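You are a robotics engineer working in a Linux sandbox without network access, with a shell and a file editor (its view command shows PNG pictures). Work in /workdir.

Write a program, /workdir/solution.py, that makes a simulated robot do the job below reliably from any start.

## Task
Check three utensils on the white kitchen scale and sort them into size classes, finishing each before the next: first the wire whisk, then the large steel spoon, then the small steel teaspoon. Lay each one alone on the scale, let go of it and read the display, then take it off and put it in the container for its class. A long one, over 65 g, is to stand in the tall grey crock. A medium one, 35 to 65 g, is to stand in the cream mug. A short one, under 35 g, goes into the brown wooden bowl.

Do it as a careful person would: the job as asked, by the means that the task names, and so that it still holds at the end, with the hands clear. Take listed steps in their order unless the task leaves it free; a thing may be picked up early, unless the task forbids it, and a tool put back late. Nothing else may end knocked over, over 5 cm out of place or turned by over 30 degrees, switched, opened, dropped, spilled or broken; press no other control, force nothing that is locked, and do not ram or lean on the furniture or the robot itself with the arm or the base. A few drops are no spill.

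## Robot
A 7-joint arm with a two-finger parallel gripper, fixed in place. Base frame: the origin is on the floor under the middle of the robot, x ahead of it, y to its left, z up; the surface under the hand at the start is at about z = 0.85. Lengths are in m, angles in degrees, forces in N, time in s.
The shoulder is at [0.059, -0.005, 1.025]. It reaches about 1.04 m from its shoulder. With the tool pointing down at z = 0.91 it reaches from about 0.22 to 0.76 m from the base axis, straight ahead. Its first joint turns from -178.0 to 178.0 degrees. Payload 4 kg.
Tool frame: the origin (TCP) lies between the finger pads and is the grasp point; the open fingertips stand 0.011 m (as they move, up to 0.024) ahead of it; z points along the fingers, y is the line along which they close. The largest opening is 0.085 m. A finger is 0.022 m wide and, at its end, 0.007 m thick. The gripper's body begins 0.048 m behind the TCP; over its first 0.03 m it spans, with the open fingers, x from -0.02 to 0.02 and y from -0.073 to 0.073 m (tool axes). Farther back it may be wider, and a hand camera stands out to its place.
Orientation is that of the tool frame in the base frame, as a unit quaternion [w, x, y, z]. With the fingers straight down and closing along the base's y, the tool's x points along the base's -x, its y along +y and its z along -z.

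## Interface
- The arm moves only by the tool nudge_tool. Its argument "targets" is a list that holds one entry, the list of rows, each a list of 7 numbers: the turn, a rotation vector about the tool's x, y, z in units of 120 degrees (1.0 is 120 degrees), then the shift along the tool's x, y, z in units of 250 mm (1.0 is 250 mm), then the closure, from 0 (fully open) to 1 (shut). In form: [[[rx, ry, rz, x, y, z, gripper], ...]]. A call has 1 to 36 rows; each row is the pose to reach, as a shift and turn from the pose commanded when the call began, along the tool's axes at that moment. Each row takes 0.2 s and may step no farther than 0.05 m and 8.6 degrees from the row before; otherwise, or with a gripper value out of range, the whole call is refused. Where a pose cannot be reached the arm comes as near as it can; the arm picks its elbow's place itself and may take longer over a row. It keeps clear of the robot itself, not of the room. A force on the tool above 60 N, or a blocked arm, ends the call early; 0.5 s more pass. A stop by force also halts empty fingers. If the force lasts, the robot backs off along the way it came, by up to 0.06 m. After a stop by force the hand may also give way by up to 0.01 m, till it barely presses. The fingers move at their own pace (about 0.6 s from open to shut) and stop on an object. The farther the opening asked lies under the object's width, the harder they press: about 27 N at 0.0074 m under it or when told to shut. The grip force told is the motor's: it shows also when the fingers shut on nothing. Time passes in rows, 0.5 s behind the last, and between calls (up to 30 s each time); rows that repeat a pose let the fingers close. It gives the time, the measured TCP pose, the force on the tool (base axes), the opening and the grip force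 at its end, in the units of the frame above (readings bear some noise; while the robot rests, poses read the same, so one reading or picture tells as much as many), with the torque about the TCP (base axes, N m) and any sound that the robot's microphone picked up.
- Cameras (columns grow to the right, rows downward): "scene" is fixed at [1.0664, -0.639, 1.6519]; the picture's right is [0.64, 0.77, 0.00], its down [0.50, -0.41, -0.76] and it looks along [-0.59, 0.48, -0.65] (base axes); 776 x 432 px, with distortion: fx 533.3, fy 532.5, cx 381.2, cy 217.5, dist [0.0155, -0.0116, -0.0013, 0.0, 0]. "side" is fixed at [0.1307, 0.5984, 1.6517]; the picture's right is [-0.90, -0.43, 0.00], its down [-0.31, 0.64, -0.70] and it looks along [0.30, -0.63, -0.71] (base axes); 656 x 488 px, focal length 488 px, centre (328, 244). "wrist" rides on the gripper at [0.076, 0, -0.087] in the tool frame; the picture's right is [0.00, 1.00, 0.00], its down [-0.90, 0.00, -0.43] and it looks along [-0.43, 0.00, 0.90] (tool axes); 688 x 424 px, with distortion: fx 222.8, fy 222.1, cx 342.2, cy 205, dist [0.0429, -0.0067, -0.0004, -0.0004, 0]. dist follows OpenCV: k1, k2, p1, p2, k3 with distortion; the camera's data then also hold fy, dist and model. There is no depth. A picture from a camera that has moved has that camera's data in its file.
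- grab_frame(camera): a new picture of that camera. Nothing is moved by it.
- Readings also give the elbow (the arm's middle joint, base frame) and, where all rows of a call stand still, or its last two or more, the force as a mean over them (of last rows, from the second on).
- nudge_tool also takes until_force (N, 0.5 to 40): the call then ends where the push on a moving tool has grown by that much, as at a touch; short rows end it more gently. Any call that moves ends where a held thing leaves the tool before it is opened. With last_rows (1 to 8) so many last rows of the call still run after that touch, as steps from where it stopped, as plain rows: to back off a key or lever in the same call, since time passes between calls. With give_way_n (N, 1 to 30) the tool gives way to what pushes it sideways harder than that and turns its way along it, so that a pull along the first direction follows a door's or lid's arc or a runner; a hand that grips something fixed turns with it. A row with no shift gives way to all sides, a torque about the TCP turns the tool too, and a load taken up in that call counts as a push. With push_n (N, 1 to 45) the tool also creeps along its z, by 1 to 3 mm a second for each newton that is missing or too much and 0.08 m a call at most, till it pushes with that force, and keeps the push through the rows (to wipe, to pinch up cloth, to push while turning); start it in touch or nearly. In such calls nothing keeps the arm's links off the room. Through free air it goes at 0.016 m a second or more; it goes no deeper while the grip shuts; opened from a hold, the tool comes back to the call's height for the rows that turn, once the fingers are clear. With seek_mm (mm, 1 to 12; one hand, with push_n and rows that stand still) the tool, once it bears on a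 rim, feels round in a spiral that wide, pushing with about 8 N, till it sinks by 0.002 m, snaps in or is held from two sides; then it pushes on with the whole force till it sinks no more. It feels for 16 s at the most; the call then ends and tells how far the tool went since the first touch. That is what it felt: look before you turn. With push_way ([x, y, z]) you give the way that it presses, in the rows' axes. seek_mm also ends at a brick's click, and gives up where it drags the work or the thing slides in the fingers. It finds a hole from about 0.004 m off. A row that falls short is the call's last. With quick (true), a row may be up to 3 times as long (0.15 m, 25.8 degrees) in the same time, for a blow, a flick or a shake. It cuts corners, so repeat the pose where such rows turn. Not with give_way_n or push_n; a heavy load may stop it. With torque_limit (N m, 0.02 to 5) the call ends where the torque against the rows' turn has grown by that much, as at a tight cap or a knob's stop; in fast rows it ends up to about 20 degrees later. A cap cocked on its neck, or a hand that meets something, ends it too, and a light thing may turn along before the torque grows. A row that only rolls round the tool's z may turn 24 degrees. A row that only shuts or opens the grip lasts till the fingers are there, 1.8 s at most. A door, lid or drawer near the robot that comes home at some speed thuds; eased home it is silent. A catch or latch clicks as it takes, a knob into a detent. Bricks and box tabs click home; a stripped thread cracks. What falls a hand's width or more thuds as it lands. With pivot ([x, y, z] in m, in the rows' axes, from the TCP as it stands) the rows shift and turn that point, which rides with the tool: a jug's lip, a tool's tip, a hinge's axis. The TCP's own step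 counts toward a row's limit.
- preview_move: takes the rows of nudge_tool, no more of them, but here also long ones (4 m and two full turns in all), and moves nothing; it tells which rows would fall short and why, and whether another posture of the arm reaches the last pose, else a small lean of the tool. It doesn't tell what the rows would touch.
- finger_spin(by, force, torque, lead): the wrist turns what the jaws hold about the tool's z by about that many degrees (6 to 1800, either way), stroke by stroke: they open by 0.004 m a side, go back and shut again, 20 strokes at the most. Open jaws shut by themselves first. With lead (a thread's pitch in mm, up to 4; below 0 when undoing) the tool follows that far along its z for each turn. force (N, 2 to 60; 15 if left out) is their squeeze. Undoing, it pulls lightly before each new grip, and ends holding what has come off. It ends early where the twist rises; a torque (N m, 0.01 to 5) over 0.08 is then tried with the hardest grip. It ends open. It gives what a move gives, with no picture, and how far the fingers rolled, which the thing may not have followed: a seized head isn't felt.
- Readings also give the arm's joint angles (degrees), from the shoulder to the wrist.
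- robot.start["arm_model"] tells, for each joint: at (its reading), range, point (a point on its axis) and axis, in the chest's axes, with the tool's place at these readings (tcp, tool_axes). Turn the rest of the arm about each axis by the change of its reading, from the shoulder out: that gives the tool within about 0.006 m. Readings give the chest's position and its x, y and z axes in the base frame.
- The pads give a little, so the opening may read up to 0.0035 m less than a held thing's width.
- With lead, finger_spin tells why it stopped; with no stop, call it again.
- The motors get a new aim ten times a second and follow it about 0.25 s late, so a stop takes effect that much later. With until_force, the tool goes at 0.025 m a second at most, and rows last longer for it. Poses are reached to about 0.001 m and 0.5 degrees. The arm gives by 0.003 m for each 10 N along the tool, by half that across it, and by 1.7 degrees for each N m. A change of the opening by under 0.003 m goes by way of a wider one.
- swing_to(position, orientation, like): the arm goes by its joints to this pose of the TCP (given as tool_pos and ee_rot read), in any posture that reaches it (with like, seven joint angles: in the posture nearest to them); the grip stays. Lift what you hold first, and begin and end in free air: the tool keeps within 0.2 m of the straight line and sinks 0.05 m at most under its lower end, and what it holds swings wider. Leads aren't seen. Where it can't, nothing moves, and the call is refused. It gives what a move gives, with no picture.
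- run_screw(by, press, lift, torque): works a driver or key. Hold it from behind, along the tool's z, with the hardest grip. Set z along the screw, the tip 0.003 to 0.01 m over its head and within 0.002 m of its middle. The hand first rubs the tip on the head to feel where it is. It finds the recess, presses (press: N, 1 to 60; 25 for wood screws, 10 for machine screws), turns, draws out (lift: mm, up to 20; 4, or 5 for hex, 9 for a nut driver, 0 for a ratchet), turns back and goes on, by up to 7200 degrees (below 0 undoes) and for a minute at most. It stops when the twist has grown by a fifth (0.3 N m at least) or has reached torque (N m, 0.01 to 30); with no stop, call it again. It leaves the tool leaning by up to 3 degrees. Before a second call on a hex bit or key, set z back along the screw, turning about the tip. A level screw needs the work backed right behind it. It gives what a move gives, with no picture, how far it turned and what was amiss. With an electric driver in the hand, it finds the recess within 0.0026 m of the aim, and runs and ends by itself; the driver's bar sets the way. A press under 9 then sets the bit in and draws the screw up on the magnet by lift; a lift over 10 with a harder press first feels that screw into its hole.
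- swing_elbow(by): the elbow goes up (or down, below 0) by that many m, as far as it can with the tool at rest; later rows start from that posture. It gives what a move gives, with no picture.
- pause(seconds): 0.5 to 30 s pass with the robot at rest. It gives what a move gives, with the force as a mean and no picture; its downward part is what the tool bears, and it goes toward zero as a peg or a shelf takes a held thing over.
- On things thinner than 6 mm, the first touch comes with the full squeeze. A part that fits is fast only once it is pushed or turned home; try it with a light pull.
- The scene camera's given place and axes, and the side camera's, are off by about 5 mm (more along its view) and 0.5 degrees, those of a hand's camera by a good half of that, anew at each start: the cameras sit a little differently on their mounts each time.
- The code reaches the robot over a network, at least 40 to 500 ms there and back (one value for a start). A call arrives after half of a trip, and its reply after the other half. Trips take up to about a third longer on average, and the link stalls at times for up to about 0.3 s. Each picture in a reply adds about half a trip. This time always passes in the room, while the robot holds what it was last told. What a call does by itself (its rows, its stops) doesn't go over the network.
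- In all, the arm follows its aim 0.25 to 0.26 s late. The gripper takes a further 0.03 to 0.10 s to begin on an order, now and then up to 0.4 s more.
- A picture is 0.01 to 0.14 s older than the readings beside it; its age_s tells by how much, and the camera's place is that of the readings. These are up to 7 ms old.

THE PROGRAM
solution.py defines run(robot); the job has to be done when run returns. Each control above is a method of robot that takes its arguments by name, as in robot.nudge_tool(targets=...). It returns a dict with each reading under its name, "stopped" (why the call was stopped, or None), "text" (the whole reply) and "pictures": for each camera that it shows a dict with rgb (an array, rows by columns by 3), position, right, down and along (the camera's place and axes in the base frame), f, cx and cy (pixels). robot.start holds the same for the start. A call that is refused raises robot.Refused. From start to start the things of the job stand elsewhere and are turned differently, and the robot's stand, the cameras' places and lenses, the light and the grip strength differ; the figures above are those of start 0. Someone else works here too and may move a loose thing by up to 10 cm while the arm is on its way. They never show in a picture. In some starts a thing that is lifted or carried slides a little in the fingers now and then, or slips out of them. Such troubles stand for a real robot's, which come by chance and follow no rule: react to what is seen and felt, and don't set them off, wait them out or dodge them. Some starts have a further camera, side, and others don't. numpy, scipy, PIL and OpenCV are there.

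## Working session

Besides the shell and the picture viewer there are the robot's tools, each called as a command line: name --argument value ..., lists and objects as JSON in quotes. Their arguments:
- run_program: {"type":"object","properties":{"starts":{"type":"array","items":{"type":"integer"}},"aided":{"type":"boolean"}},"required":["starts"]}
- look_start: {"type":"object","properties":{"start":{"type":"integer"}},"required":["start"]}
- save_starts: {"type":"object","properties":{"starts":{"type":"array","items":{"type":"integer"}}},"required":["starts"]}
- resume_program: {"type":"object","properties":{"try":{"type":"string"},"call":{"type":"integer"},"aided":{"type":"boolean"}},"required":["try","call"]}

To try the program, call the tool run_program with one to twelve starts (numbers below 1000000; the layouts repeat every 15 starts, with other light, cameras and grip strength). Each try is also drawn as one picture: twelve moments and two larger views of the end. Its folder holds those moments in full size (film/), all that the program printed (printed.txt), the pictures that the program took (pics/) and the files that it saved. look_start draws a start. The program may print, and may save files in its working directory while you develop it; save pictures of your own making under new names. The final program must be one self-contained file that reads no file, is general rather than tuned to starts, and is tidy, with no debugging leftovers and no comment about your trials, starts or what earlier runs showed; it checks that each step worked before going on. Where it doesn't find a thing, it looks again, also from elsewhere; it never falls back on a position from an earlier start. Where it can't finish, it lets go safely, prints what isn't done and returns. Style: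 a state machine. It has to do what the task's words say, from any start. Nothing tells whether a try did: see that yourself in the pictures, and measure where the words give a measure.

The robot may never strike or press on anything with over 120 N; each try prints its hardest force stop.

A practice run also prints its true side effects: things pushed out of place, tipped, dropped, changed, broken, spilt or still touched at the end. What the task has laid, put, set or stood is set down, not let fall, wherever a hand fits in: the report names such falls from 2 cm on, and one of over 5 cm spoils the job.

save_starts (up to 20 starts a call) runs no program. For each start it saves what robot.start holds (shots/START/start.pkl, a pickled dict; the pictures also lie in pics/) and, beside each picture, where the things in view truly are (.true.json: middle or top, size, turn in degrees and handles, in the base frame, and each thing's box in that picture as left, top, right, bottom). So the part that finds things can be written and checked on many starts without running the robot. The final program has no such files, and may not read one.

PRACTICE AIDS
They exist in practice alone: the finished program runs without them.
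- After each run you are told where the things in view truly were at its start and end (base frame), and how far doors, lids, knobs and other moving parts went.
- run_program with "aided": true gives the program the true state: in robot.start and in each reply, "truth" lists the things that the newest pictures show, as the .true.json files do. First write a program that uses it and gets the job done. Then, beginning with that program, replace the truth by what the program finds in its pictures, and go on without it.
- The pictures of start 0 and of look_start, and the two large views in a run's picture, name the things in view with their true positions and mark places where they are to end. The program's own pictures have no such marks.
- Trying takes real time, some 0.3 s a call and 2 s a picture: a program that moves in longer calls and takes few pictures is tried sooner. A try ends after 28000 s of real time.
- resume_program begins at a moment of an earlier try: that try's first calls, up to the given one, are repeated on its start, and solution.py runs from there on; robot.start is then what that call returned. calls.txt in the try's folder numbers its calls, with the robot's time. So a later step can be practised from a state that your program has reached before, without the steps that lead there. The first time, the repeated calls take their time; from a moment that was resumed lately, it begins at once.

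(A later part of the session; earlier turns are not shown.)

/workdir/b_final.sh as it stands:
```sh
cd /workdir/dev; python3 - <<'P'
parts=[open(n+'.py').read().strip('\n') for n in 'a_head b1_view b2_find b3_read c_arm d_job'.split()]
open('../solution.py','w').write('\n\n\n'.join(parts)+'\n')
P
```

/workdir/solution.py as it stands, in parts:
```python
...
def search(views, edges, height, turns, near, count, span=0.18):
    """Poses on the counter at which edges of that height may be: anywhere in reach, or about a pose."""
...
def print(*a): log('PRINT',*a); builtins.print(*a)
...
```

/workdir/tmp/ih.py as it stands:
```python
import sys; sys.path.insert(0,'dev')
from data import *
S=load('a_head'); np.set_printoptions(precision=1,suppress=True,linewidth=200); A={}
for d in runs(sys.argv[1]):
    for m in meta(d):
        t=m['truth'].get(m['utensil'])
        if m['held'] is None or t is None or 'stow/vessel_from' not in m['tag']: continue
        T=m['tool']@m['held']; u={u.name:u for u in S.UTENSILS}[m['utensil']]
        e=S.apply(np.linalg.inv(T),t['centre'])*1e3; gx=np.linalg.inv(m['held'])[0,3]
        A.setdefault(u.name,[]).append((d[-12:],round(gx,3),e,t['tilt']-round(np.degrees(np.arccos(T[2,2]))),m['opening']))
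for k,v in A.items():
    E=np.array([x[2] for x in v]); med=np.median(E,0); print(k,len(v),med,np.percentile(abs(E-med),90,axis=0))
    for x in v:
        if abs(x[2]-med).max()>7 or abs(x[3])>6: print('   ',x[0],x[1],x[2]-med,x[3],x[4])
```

run_program --starts '[3150,4151,5152,6153,7154,8155,9156,10157,11158,12159,13160,14161]' --aided true

```text
start 3150: the program ran to its end; ended at 424 s after 204 calls; force stops 0; side effects: none; picture: runs/030_start3150/film.png
truly, at the start (base frame, m): whisk middle [0.34, -0.492, 0.873], turned -10.0 degrees; kitchen scale pan top [0.468, -0.148, 0.868], turned -90.0 degrees; utensil crock middle [0.802, 0.189, 0.93], turned 22.0 degrees; tablespoon middle [0.311, 0.059, 0.859], turned -68.0 degrees; mug middle [0.784, -0.17, 0.897], turned 100.0 degrees; teaspoon middle [0.349, 0.244, 0.857], turned -123.0 degrees; wooden bowl middle [0.549, 0.177, 0.882], turned -157.0 degrees
truly, at the end (base frame, m): whisk middle [0.816, 0.19, 0.97], turned -165.0 degrees; kitchen scale pan top [0.468, -0.148, 0.868], turned -90.0 degrees; utensil crock middle [0.802, 0.189, 0.93], turned 22.0 degrees; tablespoon middle [0.816, -0.197, 0.934], turned 163.0 degrees; mug middle [0.784, -0.17, 0.897], turned 100.0 degrees; teaspoon middle [0.579, 0.185, 0.895], turned -161.0 degrees; wooden bowl middle [0.549, 0.177, 0.882], turned -158.0 degrees; kitchen scale middle [0.45, -0.148, 0.859], turned -90.0 degrees; kitchen scale tare button middle [0.364, -0.203, 0.869], slid to -0.0 (shut 0.0, open 0.002)
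truly, parts that move: kitchen scale tare button slides from 0 (shut) to 2 (open) mm: -0 at the start, -0 to -0 on the way, -0 at the end; left hot plate heat dial turns from 210 (shut) to 0 (open) degrees: 210 at the start, 210 to 210 on the way, 210 at the end; dial turns from 0 (shut) to 355 (open) degrees: 0 at the start, 0 to 0 on the way, 0 at the end; right hot plate heat dial turns from 210 (shut) to 0 (open) degrees: 210 at the start, 210 to 210 on the way, 210 at the end
whisk: 75 g, for the crock
whisk: in the crock
tablespoon: 46 g, for the mug
tablespoon: it is not seen between the fingers
tablespoon: in the mug
teaspoon: 24 g, for the bowl
teaspoon: in the bowl

start 4151: the program ran to its end; ended at 474 s after 197 calls; force stops 0; side effects: none; picture: runs/030_start4151/film.png
truly, at the start (base frame, m): whisk middle [0.321, -0.397, 0.873], turned -130.0 degrees; kitchen scale pan top [0.468, -0.104, 0.868], turned -90.0 degrees; utensil crock middle [0.803, 0.19, 0.93], turned 150.0 degrees; tablespoon middle [0.384, 0.294, 0.859], turned 166.0 degrees; mug middle [0.7, -0.182, 0.897], turned -90.0 degrees; teaspoon middle [0.295, 0.061, 0.857], turned -123.0 degrees; wooden bowl middle [0.552, 0.118, 0.882], turned 4.0 degrees; kitchen scale middle [0.45, -0.104, 0.859], turned -90.0 degrees; kitchen scale tare button middle [0.364, -0.159, 0.869], slid to -0.0 (shut 0.0, open 0.002)
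truly, at the end (base frame, m): whisk middle [0.816, 0.193, 0.97], turned -163.0 degrees; kitchen scale pan top [0.468, -0.104, 0.868], turned -90.0 degrees; utensil crock middle [0.803, 0.19, 0.93], turned 150.0 degrees; tablespoon middle [0.73, -0.17, 0.934], turned 167.0 degrees; mug middle [0.7, -0.182, 0.897], turned -90.0 degrees; teaspoon middle [0.587, 0.122, 0.895], turned -171.0 degrees; wooden bowl middle [0.554, 0.119, 0.882], turned 0.0 degrees; kitchen scale middle [0.45, -0.104, 0.859], turned -90.0 degrees; kitchen scale tare button middle [0.364, -0.159, 0.869], slid to -0.0 (shut 0.0, open 0.002)
truly, parts that move: kitchen scale tare button slides from 0 (shut) to 2 (open) mm: -0 at the start, -0 to -0 on the way, -0 at the end; left hot plate heat dial turns from 210 (shut) to 0 (open) degrees: 210 at the start, 210 to 210 on the way, 210 at the end; dial turns from 0 (shut) to 355 (open) degrees: 0 at the start, 0 to 0 on the way, 0 at the end
whisk: 75 g, for the crock
whisk: in the crock
tablespoon: 46 g, for the mug
tablespoon: in the mug
teaspoon: 24 g, for the bowl
teaspoon: in the bowl

start 5152: the program ran to its end; ended at 471 s after 200 calls; force stops 0; side effects: none; picture: runs/030_start5152/film.png
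truly, at the start (base frame, m): whisk middle [0.319, -0.462, 0.873], turned -52.0 degrees; kitchen scale pan top [0.418, -0.088, 0.868], turned -90.0 degrees; utensil crock middle [0.785, 0.225, 0.93], turned -81.0 degrees; tablespoon middle [0.289, 0.156, 0.859], turned -124.0 degrees; mug middle [0.622, -0.131, 0.897], turned 116.0 degrees; teaspoon middle [0.369, 0.311, 0.857], turned -169.0 degrees; wooden bowl middle [0.548, 0.137, 0.882], turned 131.0 degrees
truly, at the end (base frame, m): whisk middle [0.798, 0.232, 0.97], turned -159.0 degrees; kitchen scale pan top [0.418, -0.088, 0.868], turned -90.0 degrees; utensil crock middle [0.785, 0.225, 0.93], turned -81.0 degrees; tablespoon middle [0.659, -0.155, 0.934], turned 166.0 degrees; mug middle [0.622, -0.131, 0.897], turned 116.0 degrees; teaspoon middle [0.577, 0.147, 0.894], turned -165.0 degrees; wooden bowl middle [0.548, 0.137, 0.882], turned 131.0 degrees; kitchen scale middle [0.4, -0.088, 0.859], turned -90.0 degrees; kitchen scale tare button middle [0.314, -0.143, 0.869], slid to -0.0 (shut 0.0, open 0.002)
truly, parts that move: kitchen scale tare button slides from 0 (shut) to 2 (open) mm: -0 at the start, -0 to -0 on the way, -0 at the end; left hot plate heat dial turns from 210 (shut) to 0 (open) degrees: 210 at the start, 210 to 210 on the way, 210 at the end; dial turns from 0 (shut) to 355 (open) degrees: 0 at the start, 0 to 0 on the way, 0 at the end; right hot plate heat dial turns from 210 (shut) to 0 (open) degrees: 210 at the start, 210 to 210 on the way, 210 at the end
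whisk: 75 g, for the crock
whisk: in the crock
tablespoon: 46 g, for the mug
tablespoon: in the mug
teaspoon: 24 g, for the bowl
teaspoon: in the bowl

start 6153: the program ran to its end; ended at 443 s after 195 calls; force stops 0; side effects: none; picture: runs/030_start6153/film.png
truly, at the start (base frame, m): whisk middle [0.356, -0.166, 0.873], turned 84.0 degrees; kitchen scale pan top [0.34, 0.15, 0.868], turned -90.0 degrees; utensil crock middle [0.665, 0.23, 0.93], turned -180.0 degrees; tablespoon middle [0.252, 0.33, 0.859], turned 0.0 degrees; mug middle [0.545, 0.083, 0.897], turned -46.0 degrees; teaspoon middle [0.32, 0.624, 0.857], turned 135.0 degrees; wooden bowl middle [0.614, 0.511, 0.882], turned -172.0 degrees; kitchen scale middle [0.322, 0.15, 0.859], turned -90.0 degrees; kitchen scale tare button middle [0.236, 0.095, 0.869], slid to -0.0 (shut 0.0, open 0.002); trivet middle [0.527, -0.125, 0.859], turned -86.0 degrees
truly, at the end (base frame, m): whisk middle [0.677, 0.238, 0.97], turned -156.0 degrees; kitchen scale pan top [0.34, 0.15, 0.868], turned -90.0 degrees; utensil crock middle [0.665, 0.23, 0.93], turned -180.0 degrees; tablespoon middle [0.554, 0.074, 0.934], turned 131.0 degrees; mug middle [0.545, 0.083, 0.897], turned -46.0 degrees; teaspoon middle [0.639, 0.535, 0.895], turned -137.0 degrees; wooden bowl middle [0.614, 0.511, 0.882], turned -171.0 degrees; enamel milk pot middle [0.859, 0.272, 0.9], turned -115.0 degrees; kitchen scale middle [0.322, 0.15, 0.859], turned -90.0 degrees; cereal tin lid middle [0.945, 0.55, 0.989], turned -84.0 degrees; cereal tin middle [0.945, 0.55, 0.92], turned -84.0 degrees
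truly, parts that move: kitchen scale tare button slides from 0 (shut) to 2 (open) mm: -0 at the start, -0 to -0 on the way, -0 at the end; left hot plate heat dial turns from 210 (shut) to 0 (open) degrees: 210 at the start, 210 to 210 on the way, 210 at the end; dial turns from 0 (shut) to 355 (open) degrees: 0 at the start, 0 to 0 on the way, 0 at the end
whisk: 75 g, for the crock
whisk: in the crock
tablespoon: 46 g, for the mug
tablespoon: in the mug
teaspoon: 24 g, for the bowl
teaspoon: in the bowl

start 7154: the program ran to its end; ended at 448 s after 222 calls; force stops 0; side effects: none; picture: runs/030_start7154/film.png
truly, at the start (base frame, m): whisk middle [0.567, -0.096, 0.873], turned -5.0 degrees; kitchen scale pan top [0.484, 0.178, 0.868], turned -45.0 degrees; utensil crock middle [0.644, 0.461, 0.93], turned 36.0 degrees; tablespoon middle [0.306, 0.107, 0.859], turned 129.0 degrees; mug middle [0.703, 0.287, 0.897], turned -45.0 degrees; teaspoon middle [0.356, 0.339, 0.857], turned 28.0 degrees; wooden bowl middle [0.417, 0.525, 0.882], turned -131.0 degrees; kitchen scale tare button middle [0.45, 0.065, 0.869], slid to -0.0 (shut 0.0, open 0.002); kitchen scale middle [0.472, 0.165, 0.859], turned -45.0 degrees
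truly, at the end (base frame, m): whisk middle [0.657, 0.468, 0.97], turned -142.0 degrees; kitchen scale pan top [0.484, 0.178, 0.868], turned -45.0 degrees; utensil crock middle [0.644, 0.461, 0.93], turned 36.0 degrees; tablespoon middle [0.718, 0.312, 0.934], turned -155.0 degrees; mug middle [0.703, 0.287, 0.897], turned -45.0 degrees; teaspoon middle [0.437, 0.549, 0.895], turned -126.0 degrees; wooden bowl middle [0.417, 0.526, 0.882], turned -133.0 degrees; kitchen scale middle [0.472, 0.165, 0.859], turned -45.0 degrees; kitchen scale tare button middle [0.45, 0.065, 0.869], slid to -0.0 (shut 0.0, open 0.002); cereal tin lid middle [0.633, 0.775, 0.989], turned -39.0 degrees
truly, parts that move: kitchen scale tare button slides from 0 (shut) to 2 (open) mm: -0 at the start, -0 to -0 on the way, -0 at the end; dial turns from 0 (shut) to 355 (open) degrees: 0 at the start, 0 to 0 on the way, 0 at the end; left hot plate heat dial turns from 210 (shut) to 0 (open) degrees: 210 at the start, 210 to 210 on the way, 210 at the end
whisk: it is not seen between the fingers
whisk: it was not found
whisk: 75 g, for the crock
whisk: in the crock
tablespoon: 46 g, for the mug
tablespoon: in the mug
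teaspoon: 24 g, for the bowl
teaspoon: in the bowl

start 8155: the program ran to its end; ended at 478 s after 193 calls; force stops 0; side effects: none; picture: runs/030_start8155/film.png
truly, at the start (base frame, m): whisk middle [0.27, -0.032, 0.872], turned 15.0 degrees; kitchen scale pan top [0.418, 0.143, 0.868], turned -90.0 degrees; utensil crock middle [0.688, 0.317, 0.93], turned -154.0 degrees; tablespoon middle [0.246, 0.537, 0.859], turned -147.0 degrees; mug middle [0.763, 0.138, 0.897], turned -8.0 degrees; teaspoon middle [0.373, 0.347, 0.857], turned 63.0 degrees; wooden bowl middle [0.483, 0.549, 0.882], turned 56.0 degrees; kitchen scale middle [0.4, 0.143, 0.859], turned -90.0 degrees; kitchen scale tare button middle [0.314, 0.088, 0.869], slid to -0.0 (shut 0.0, open 0.002)
truly, at the end (base frame, m): whisk middle [0.711, 0.324, 0.976], turned -155.0 degrees; kitchen scale pan top [0.418, 0.143, 0.868], turned -90.0 degrees; utensil crock middle [0.688, 0.317, 0.93], turned -154.0 degrees; tablespoon middle [0.775, 0.147, 0.934], turned -168.0 degrees; mug middle [0.763, 0.138, 0.897], turned -8.0 degrees; teaspoon middle [0.506, 0.575, 0.895], turned -130.0 degrees; wooden bowl middle [0.484, 0.55, 0.881], turned 54.0 degrees; kitchen scale middle [0.4, 0.143, 0.859], turned -90.0 degrees; kitchen scale tare button middle [0.314, 0.088, 0.869], slid to -0.0 (shut 0.0, open 0.002)
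truly, parts that move: kitchen scale tare button slides from 0 (shut) to 2 (open) mm: -0 at the start, -0 to -0 on the way, -0 at the end; left hot plate heat dial turns from 210 (shut) to 0 (open) degrees: 210 at the start, 210 to 210 on the way, 210 at the end; dial turns from 0 (shut) to 355 (open) degrees: 0 at the start, 0 to 0 on the way, 0 at the end; right hot plate heat dial turns from 210 (shut) to 0 (open) degrees: 210 at the start, 210 to 210 on the way, 210 at the end
whisk: 75 g, for the crock
whisk: in the crock
tablespoon: 46 g, for the mug
tablespoon: in the mug
teaspoon: 24 g, for the bowl
teaspoon: in the bowl

start 9156: the program ran to its end; ended at 387 s after 192 calls; force stops 0; side effects: none; picture: runs/030_start9156/film.png
truly, at the start (base frame, m): whisk middle [0.416, -0.115, 0.873], turned -117.0 degrees; kitchen scale pan top [0.468, 0.173, 0.868], turned -90.0 degrees; utensil crock middle [0.726, 0.263, 0.93], turned -137.0 degrees; tablespoon middle [0.397, 0.373, 0.859], turned 4.0 degrees; mug middle [0.745, 0.058, 0.897], turned -1.0 degrees; teaspoon middle [0.39, 0.669, 0.857], turned -66.0 degrees; wooden bowl middle [0.595, 0.547, 0.882], turned 14.0 degrees; kitchen scale middle [0.45, 0.173, 0.859], turned -90.0 degrees; kitchen scale tare button middle [0.364, 0.118, 0.869], slid to -0.0 (shut 0.0, open 0.002)
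truly, at the end (base frame, m): whisk middle [0.741, 0.264, 0.97], turned -162.0 degrees; kitchen scale pan top [0.468, 0.173, 0.868], turned -90.0 degrees; utensil crock middle [0.726, 0.263, 0.93], turned -137.0 degrees; tablespoon middle [0.757, 0.062, 0.934], turned -178.0 degrees; mug middle [0.745, 0.058, 0.897], turned -1.0 degrees; teaspoon middle [0.617, 0.57, 0.895], turned -134.0 degrees; wooden bowl middle [0.596, 0.548, 0.882], turned 15.0 degrees; kitchen scale middle [0.45, 0.173, 0.859], turned -90.0 degrees; kitchen scale tare button middle [0.364, 0.118, 0.869], slid to -0.0 (shut 0.0, open 0.002)
truly, parts that move: kitchen scale tare button slides from 0 (shut) to 2 (open) mm: -0 at the start, -0 to -0 on the way, -0 at the end; left hot plate heat dial turns from 210 (shut) to 0 (open) degrees: 210 at the start, 210 to 210 on the way, 210 at the end; right hot plate heat dial turns from 210 (shut) to 0 (open) degrees: 210 at the start, 210 to 210 on the way, 210 at the end; dial turns from 0 (shut) to 355 (open) degrees: 0 at the start, 0 to 0 on the way, 0 at the end
whisk: 75 g, for the crock
whisk: in the crock
tablespoon: 46 g, for the mug
tablespoon: in the mug
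teaspoon: 24 g, for the bowl
teaspoon: in the bowl

start 10157: the program ran to its end; ended at 441 s after 203 calls; force stops 0; side effects: none; picture: runs/030_start10157/film.png
truly, at the start (base frame, m): whisk middle [0.706, 0.013, 0.873], turned 131.0 degrees; kitchen scale pan top [0.482, 0.18, 0.868], turned -45.0 degrees; utensil crock middle [0.478, 0.639, 0.93], turned 179.0 degrees; tablespoon middle [0.248, 0.119, 0.859], turned 140.0 degrees; mug middle [0.701, 0.289, 0.897], turned -45.0 degrees; teaspoon middle [0.305, 0.251, 0.857], turned -37.0 degrees; wooden bowl middle [0.229, 0.513, 0.882], turned -94.0 degrees
truly, at the end (base frame, m): whisk middle [0.489, 0.649, 0.969], turned -130.0 degrees; kitchen scale pan top [0.482, 0.18, 0.868], turned -45.0 degrees; utensil crock middle [0.478, 0.639, 0.93], turned 179.0 degrees; tablespoon middle [0.714, 0.317, 0.934], turned -152.0 degrees; mug middle [0.701, 0.289, 0.897], turned -45.0 degrees; teaspoon middle [0.237, 0.544, 0.895], turned -108.0 degrees; wooden bowl middle [0.229, 0.513, 0.882], turned -94.0 degrees; kitchen scale middle [0.469, 0.168, 0.859], turned -45.0 degrees
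truly, parts that move: kitchen scale tare button slides from 0 (shut) to 2 (open) mm: -0 at the start, -0 to -0 on the way, -0 at the end; left hot plate heat dial turns from 210 (shut) to 0 (open) degrees: 210 at the start, 210 to 210 on the way, 210 at the end; right hot plate heat dial turns from 210 (shut) to 0 (open) degrees: 210 at the start, 210 to 210 on the way, 210 at the end; dial turns from 0 (shut) to 355 (open) degrees: 0 at the start, 0 to 0 on the way, 0 at the end
whisk: 75 g, for the crock
whisk: in the crock
tablespoon: it is not seen between the fingers
tablespoon: 46 g, for the mug
tablespoon: in the mug
teaspoon: 24 g, for the bowl
teaspoon: in the bowl

start 11158: the program ran to its end; ended at 384 s after 193 calls; force stops 0; side effects: none; picture: runs/030_start11158/film.png
truly, at the start (base frame, m): whisk middle [0.651, -0.138, 0.873], turned -162.0 degrees; kitchen scale pan top [0.505, 0.157, 0.868], turned -45.0 degrees; utensil crock middle [0.594, 0.395, 0.93], turned -99.0 degrees; tablespoon middle [0.287, 0.294, 0.859], turned -30.0 degrees; mug middle [0.716, 0.242, 0.897], turned 126.0 degrees; teaspoon middle [0.204, 0.49, 0.857], turned -27.0 degrees; wooden bowl middle [0.451, 0.661, 0.882], turned -14.0 degrees
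truly, at the end (base frame, m): whisk middle [0.609, 0.399, 0.97], turned -150.0 degrees; kitchen scale pan top [0.505, 0.157, 0.868], turned -45.0 degrees; utensil crock middle [0.594, 0.395, 0.93], turned -99.0 degrees; tablespoon middle [0.756, 0.236, 0.934], turned -161.0 degrees; mug middle [0.716, 0.242, 0.897], turned 126.0 degrees; teaspoon middle [0.472, 0.691, 0.896], turned -126.0 degrees; wooden bowl middle [0.451, 0.663, 0.882], turned -19.0 degrees; cereal tin lid middle [0.562, 0.845, 0.989], turned -39.0 degrees; cereal tin middle [0.562, 0.845, 0.92], turned -39.0 degrees; enamel milk pot middle [0.785, 0.61, 0.9], turned -70.0 degrees
truly, parts that move: kitchen scale tare button slides from 0 (shut) to 2 (open) mm: -0 at the start, -0 to -0 on the way, -0 at the end; left hot plate heat dial turns from 210 (shut) to 0 (open) degrees: 210 at the start, 210 to 210 on the way, 210 at the end; dial turns from 0 (shut) to 355 (open) degrees: 0 at the start, 0 to 0 on the way, 0 at the end; right hot plate heat dial turns from 210 (shut) to 0 (open) degrees: 210 at the start, 210 to 210 on the way, 210 at the end
whisk: 75 g, for the crock
whisk: in the crock
tablespoon: 46 g, for the mug
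tablespoon: in the mug
teaspoon: 24 g, for the bowl
teaspoon: in the bowl

start 12159: the program ran to its end; ended at 424 s after 202 calls; force stops 0; side effects: none; picture: runs/030_start12159/film.png
truly, at the start (base frame, m): whisk middle [0.296, -0.518, 0.873], turned 38.0 degrees; kitchen scale pan top [0.418, -0.255, 0.868], turned -90.0 degrees; utensil crock middle [0.637, -0.185, 0.93], turned 167.0 degrees; tablespoon middle [0.411, -0.042, 0.859], turned -177.0 degrees; mug middle [0.65, -0.333, 0.897], turned -90.0 degrees; teaspoon middle [0.298, 0.207, 0.857], turned 15.0 degrees; wooden bowl middle [0.709, 0.062, 0.882], turned 156.0 degrees; kitchen scale tare button middle [0.314, -0.31, 0.869], slid to -0.0 (shut 0.0, open 0.002); kitchen scale middle [0.4, -0.255, 0.859], turned -90.0 degrees
truly, at the end (base frame, m): whisk middle [0.651, -0.188, 0.97], turned 166.0 degrees; kitchen scale pan top [0.418, -0.255, 0.868], turned -90.0 degrees; utensil crock middle [0.637, -0.185, 0.93], turned 167.0 degrees; tablespoon middle [0.68, -0.308, 0.934], turned -165.0 degrees; mug middle [0.65, -0.333, 0.897], turned -90.0 degrees; teaspoon middle [0.743, 0.059, 0.896], turned -166.0 degrees; wooden bowl middle [0.71, 0.063, 0.882], turned 153.0 degrees; cereal tin lid middle [0.945, 0.05, 0.989], turned -84.0 degrees; cereal tin middle [0.945, 0.05, 0.92], turned -84.0 degrees; enamel milk pot middle [0.937, -0.133, 0.9], turned -115.0 degrees; kitchen scale middle [0.4, -0.255, 0.859], turned -90.0 degrees; strawberry middle [0.654, 0.449, 0.912], turned 106.0 degrees; strawberry middle [0.64, 0.446, 0.891], turned 153.0 degrees
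truly, parts that move: kitchen scale tare button slides from 0 (shut) to 2 (open) mm: -0 at the start, -0 to -0 on the way, -0 at the end; left hot plate heat dial turns from 210 (shut) to 0 (open) degrees: 210 at the start, 210 to 210 on the way, 210 at the end; dial turns from 0 (shut) to 355 (open) degrees: 0 at the start, 0 to 0 on the way, 0 at the end
whisk: 75 g, for the crock
whisk: in the crock
tablespoon: 46 g, for the mug
tablespoon: in the mug
teaspoon: 24 g, for the bowl
teaspoon: it is not seen between the fingers
teaspoon: in the bowl

start 13160: the program ran to its end; ended at 413 s after 196 calls; force stops 0; side effects: none; picture: runs/030_start13160/film.png
truly, at the start (base frame, m): whisk middle [0.298, -0.446, 0.873], turned -116.0 degrees; kitchen scale pan top [0.468, -0.193, 0.868], turned -90.0 degrees; utensil crock middle [0.695, 0.052, 0.93], turned -160.0 degrees; tablespoon middle [0.442, -0.03, 0.859], turned 7.0 degrees; mug middle [0.7, -0.271, 0.897], turned -90.0 degrees; teaspoon middle [0.354, 0.163, 0.857], turned -50.0 degrees; wooden bowl middle [0.528, 0.233, 0.882], turned -180.0 degrees
truly, at the end (base frame, m): whisk middle [0.71, 0.046, 0.97], turned -178.0 degrees; kitchen scale pan top [0.468, -0.193, 0.868], turned -90.0 degrees; utensil crock middle [0.695, 0.052, 0.93], turned -160.0 degrees; tablespoon middle [0.728, -0.264, 0.934], turned 160.0 degrees; mug middle [0.7, -0.271, 0.897], turned -90.0 degrees; teaspoon middle [0.559, 0.245, 0.895], turned -159.0 degrees; wooden bowl middle [0.53, 0.235, 0.882], turned 176.0 degrees; kitchen scale middle [0.45, -0.193, 0.859], turned -90.0 degrees; strawberry middle [0.663, 0.522, 0.889], turned -154.0 degrees; strawberry middle [0.704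, 0.499, 0.912], turned 106.0 degrees
truly, parts that move: kitchen scale tare button slides from 0 (shut) to 2 (open) mm: -0 at the start, -0 to -0 on the way, -0 at the end; dial turns from 0 (shut) to 355 (open) degrees: 0 at the start, 0 to 0 on the way, 0 at the end; left hot plate heat dial turns from 210 (shut) to 0 (open) degrees: 210 at the start, 210 to 210 on the way, 210 at the end
whisk: 75 g, for the crock
whisk: in the crock
tablespoon: 46 g, for the mug
tablespoon: in the mug
teaspoon: 24 g, for the bowl
teaspoon: in the bowl

start 14161: the program ran to its end; ended at 465 s after 222 calls; force stops 0; side effects: none; picture: runs/030_start14161/film.png
truly, at the start (base frame, m): whisk middle [0.583, -0.024, 0.873], turned 90.0 degrees; kitchen scale pan top [0.445, 0.217, 0.868], turned -45.0 degrees; utensil crock middle [0.441, 0.654, 0.93], turned 52.0 degrees; tablespoon middle [0.235, 0.306, 0.859], turned 32.0 degrees; mug middle [0.692, 0.335, 0.897], turned 123.0 degrees; teaspoon middle [0.133, 0.424, 0.857], turned 26.0 degrees; wooden bowl middle [0.242, 0.564, 0.882], turned 47.0 degrees; kitchen scale middle [0.432, 0.205, 0.859], turned -45.0 degrees
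truly, at the end (base frame, m): whisk middle [0.454, 0.663, 0.97], turned -125.0 degrees; kitchen scale pan top [0.445, 0.217, 0.868], turned -45.0 degrees; utensil crock middle [0.441, 0.654, 0.93], turned 52.0 degrees; tablespoon middle [0.728, 0.335, 0.934], turned -155.0 degrees; mug middle [0.692, 0.335, 0.897], turned 123.0 degrees; teaspoon middle [0.248, 0.599, 0.896], turned -82.0 degrees; wooden bowl middle [0.241, 0.567, 0.882], turned 46.0 degrees; kitchen scale middle [0.432, 0.205, 0.859], turned -45.0 degrees
truly, parts that move: kitchen scale tare button slides from 0 (shut) to 2 (open) mm: -0 at the start, -0 to -0 on the way, -0 at the end; left hot plate heat dial turns from 210 (shut) to 0 (open) degrees: 210 at the start, 210 to 210 on the way, 210 at the end; dial turns from 0 (shut) to 355 (open) degrees: 0 at the start, 0 to 0 on the way, 0 at the end; right hot plate heat dial turns from 210 (shut) to 0 (open) degrees: 210 at the start, 210 to 210 on the way, 210 at the end
whisk: 75 g, for the crock
whisk: in the crock
tablespoon: 46 g, for the mug
tablespoon: in the mug
teaspoon: the handle is not in the fingers
teaspoon: it is not seen between the fingers
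teaspoon: 24 g, for the bowl
teaspoon: in the bowl
```

```bash
cd /workdir && export OMP_NUM_THREADS=1 OPENBLAS_NUM_THREADS=1; python3 tmp/su.py 030 110 | grep -v "END\|scene" | cut -c1-200; python3 tmp/ih.py 030; cp -r dev dev_bak_030; sh b_final.sh; wc -l solution.py; awk 'length>120' solution.py; python3 -m pyflakes solution.py 2>&1 | head; grep -n "truth\|open(\|pickle\|log(" solution.py | head
```

```text
030_start3150
    [37] tablespoon: it is not seen between the fingers <- > still_lying False [ 0.469 -0.151  0.868] -135 ERR -29.6 29.4 -0.8 tilt 1
030_start5152
030_start7154
    [17] whisk: it is not seen between the fingers <- > still_lying False [ 0.561 -0.097  0.85 ] -4 ERR -92.6 30.5 1.7 tilt 0
    [18] locate whisk None 0.27
    [19] locate whisk None 0.41
    [19] whisk: it was not found <- > find_utensil None (in view) {'whi': [0.41, 0.14], 'tab': [0.48, 0.24], 'tea': [0.49, 0.45]}
030_start9156
    [23] locate whisk err [-10.4  -0.5   0.5   0. ] 0.62
030_start10157
    [30] tablespoon: it is not seen between the fingers <- > still_lying False [0.246 0.121 0.85 ] 142 ERR -91.9 24.9 9.7 tilt 0
030_start11158
030_start12159
    [36] locate tablespoon err [-0.1  5.3  1.1  0. ] 0.44
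    [50] teaspoon: it is not seen between the fingers <- > still_lying False [ 0.418 -0.256  0.868] 45 ERR 3.6 -25.1 -9.5 tilt 18
030_start14161
    [43] teaspoon: the handle is not in the fingers <- mv SW lay 3.0s 49 deg [0.21  0.263 0.94 ] 0.0016 [ 56  13  -3 114  -1  60  -6] off 10 41.0 the held thing left
    [46] teaspoon: it is not seen between the fingers <- > still_lying False [0.16  0.348 0.85 ] 39 ERR -15.5 73.0 5.1 tilt 18
dz lay tablespoon 7.00 7.30 8.20 | dz lay teaspoon 7.10 7.90 9.30 | dz lay whisk 7.00 7.25 8.70 | dz pick tablespoon 21.10 21.30 21.50 | dz pick teaspoon 21.60 21.80 22.80 | dz pick whisk 20.60 20.80 
whisk 12 [ 1.5  0.6 22.4] [2.3 0.7 1.8]
    30_start9156 -0.08 [ 9.6 -0.  -2. ] 2 0.0204
tablespoon 12 [-1.9 -0.1  9.3] [3.4 0.9 1.9]
teaspoon 12 [-0.1  0.4  7.5] [1.6 1.4 2.8]
    0_start14161 -0.03 [0.5 3.1 3.1] 62 0.0028
1445 solution.py
python3.13: No module named pyflakes
54:    red: tuple          # range of log(red / green) on its inside
55:    yellow: tuple       # range of log(red and green / blue) on its inside
190:        logs = np.log(grey + 8) if len(grey) > 200 else np.zeros((1, 3))
220:        return np.log(colours + 8) - self.counter, (seen * steepness ** 2 * (0.002 / pixel) ** 2).astype(np.float32)
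385:        fit = np.exp(np.log(np.maximum(parts, max(0.6 * parts[1], 0.03))).mean())
```

```bash
cd /workdir && python3 - <<'P'
import ast,re,collections
s=open('solution.py').read(); t=ast.parse(s)
names=set()
for n in ast.walk(t):
    if isinstance(n,(ast.FunctionDef,ast.ClassDef)): names.add(n.name)
    if isinstance(n,ast.Name) and isinstance(n.ctx,ast.Store): names.add(n.id)
    if isinstance(n,ast.Attribute) and isinstance(n.ctx,ast.Store): names.add(n.attr)
    if isinstance(n,ast.arg): names.add(n.arg)
    if isinstance(n,ast.alias): names.add(n.asname or n.name)
c=collections.Counter(re.findall(r'\w+',s)); print('used once:',[n for n in names if c[n]<2])
print([l.strip() for l in s.split('\n') if re.search(r'#.*(trial|run |start \d|earlier|debug)',l)])
P
sed -n '/def is_gripping/,/def withdraw/p' solution.py
```

```text
used once: []
[]
    def is_gripping(self):
        """Whether the fingers press on something. A slack grip is read again once they have come to rest."""
        if self.arm.reading["finger_force"] < LEAST_GRIP:
            self.arm.wait(1.0)
        return self.arm.reading["finger_force"] >= LEAST_GRIP

    def has_handle(self):
        widest = max(map(self.utensil.width_at, self.utensil.grip_xs))
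        return self.is_gripping() and self.arm.opening < widest + 0.007

    def check_grip(self):
        if self.held is not None and not self.has_handle():
            raise Trouble("the handle is not in the fingers")

    def check_move(self, arrived):
        self.check_grip()
        if not arrived:
            raise Trouble("a move was stopped")

    def move(self, waypoints, step=0.035):
        self.check_move(self.arm.follow(waypoints, step))

    def go(self, goal):
        self.check_move(self.arm.travel(goal, self.spheres(), self.place.columns() + [COUNTER]))

    def feel(self, goal, beyond, force, via=()):
        """Go slowly to the goal and on below it until a touch. Returns its height over the goal, or None."""
        end = moved(goal, -UP * beyond)
        self.arm.follow([*via, goal, end], 0.003, until_force=force)
        if 0.006 < self.arm.pose[2, 3] - goal[2, 3] < 0.03:
            self.check_grip()
            self.arm.follow([end], 0.003, until_force=2 * force)
        height = self.arm.pose[2, 3] - goal[2, 3] if self.arm.reading["stopped"] else None
        self.check_grip()
        return height

    def rise(self, height):
        self.move([moved(self.arm.pose, UP * height)], 0.015)

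    def let_go(self):
        self.held = None
        self.arm.set_opening(self.arm.opening + 2 * FINGER_GAP)

    def put_down(self):
        """Lower what the fingers may still hold until it bears on something, and open them."""
        if self.is_gripping():
            here = self.arm.pose
            self.arm.follow([moved(here, UP * (COUNTER_Z - here[2, 3]))], 0.004, until_force=2)
        self.let_go()

    def withdraw(self):
```

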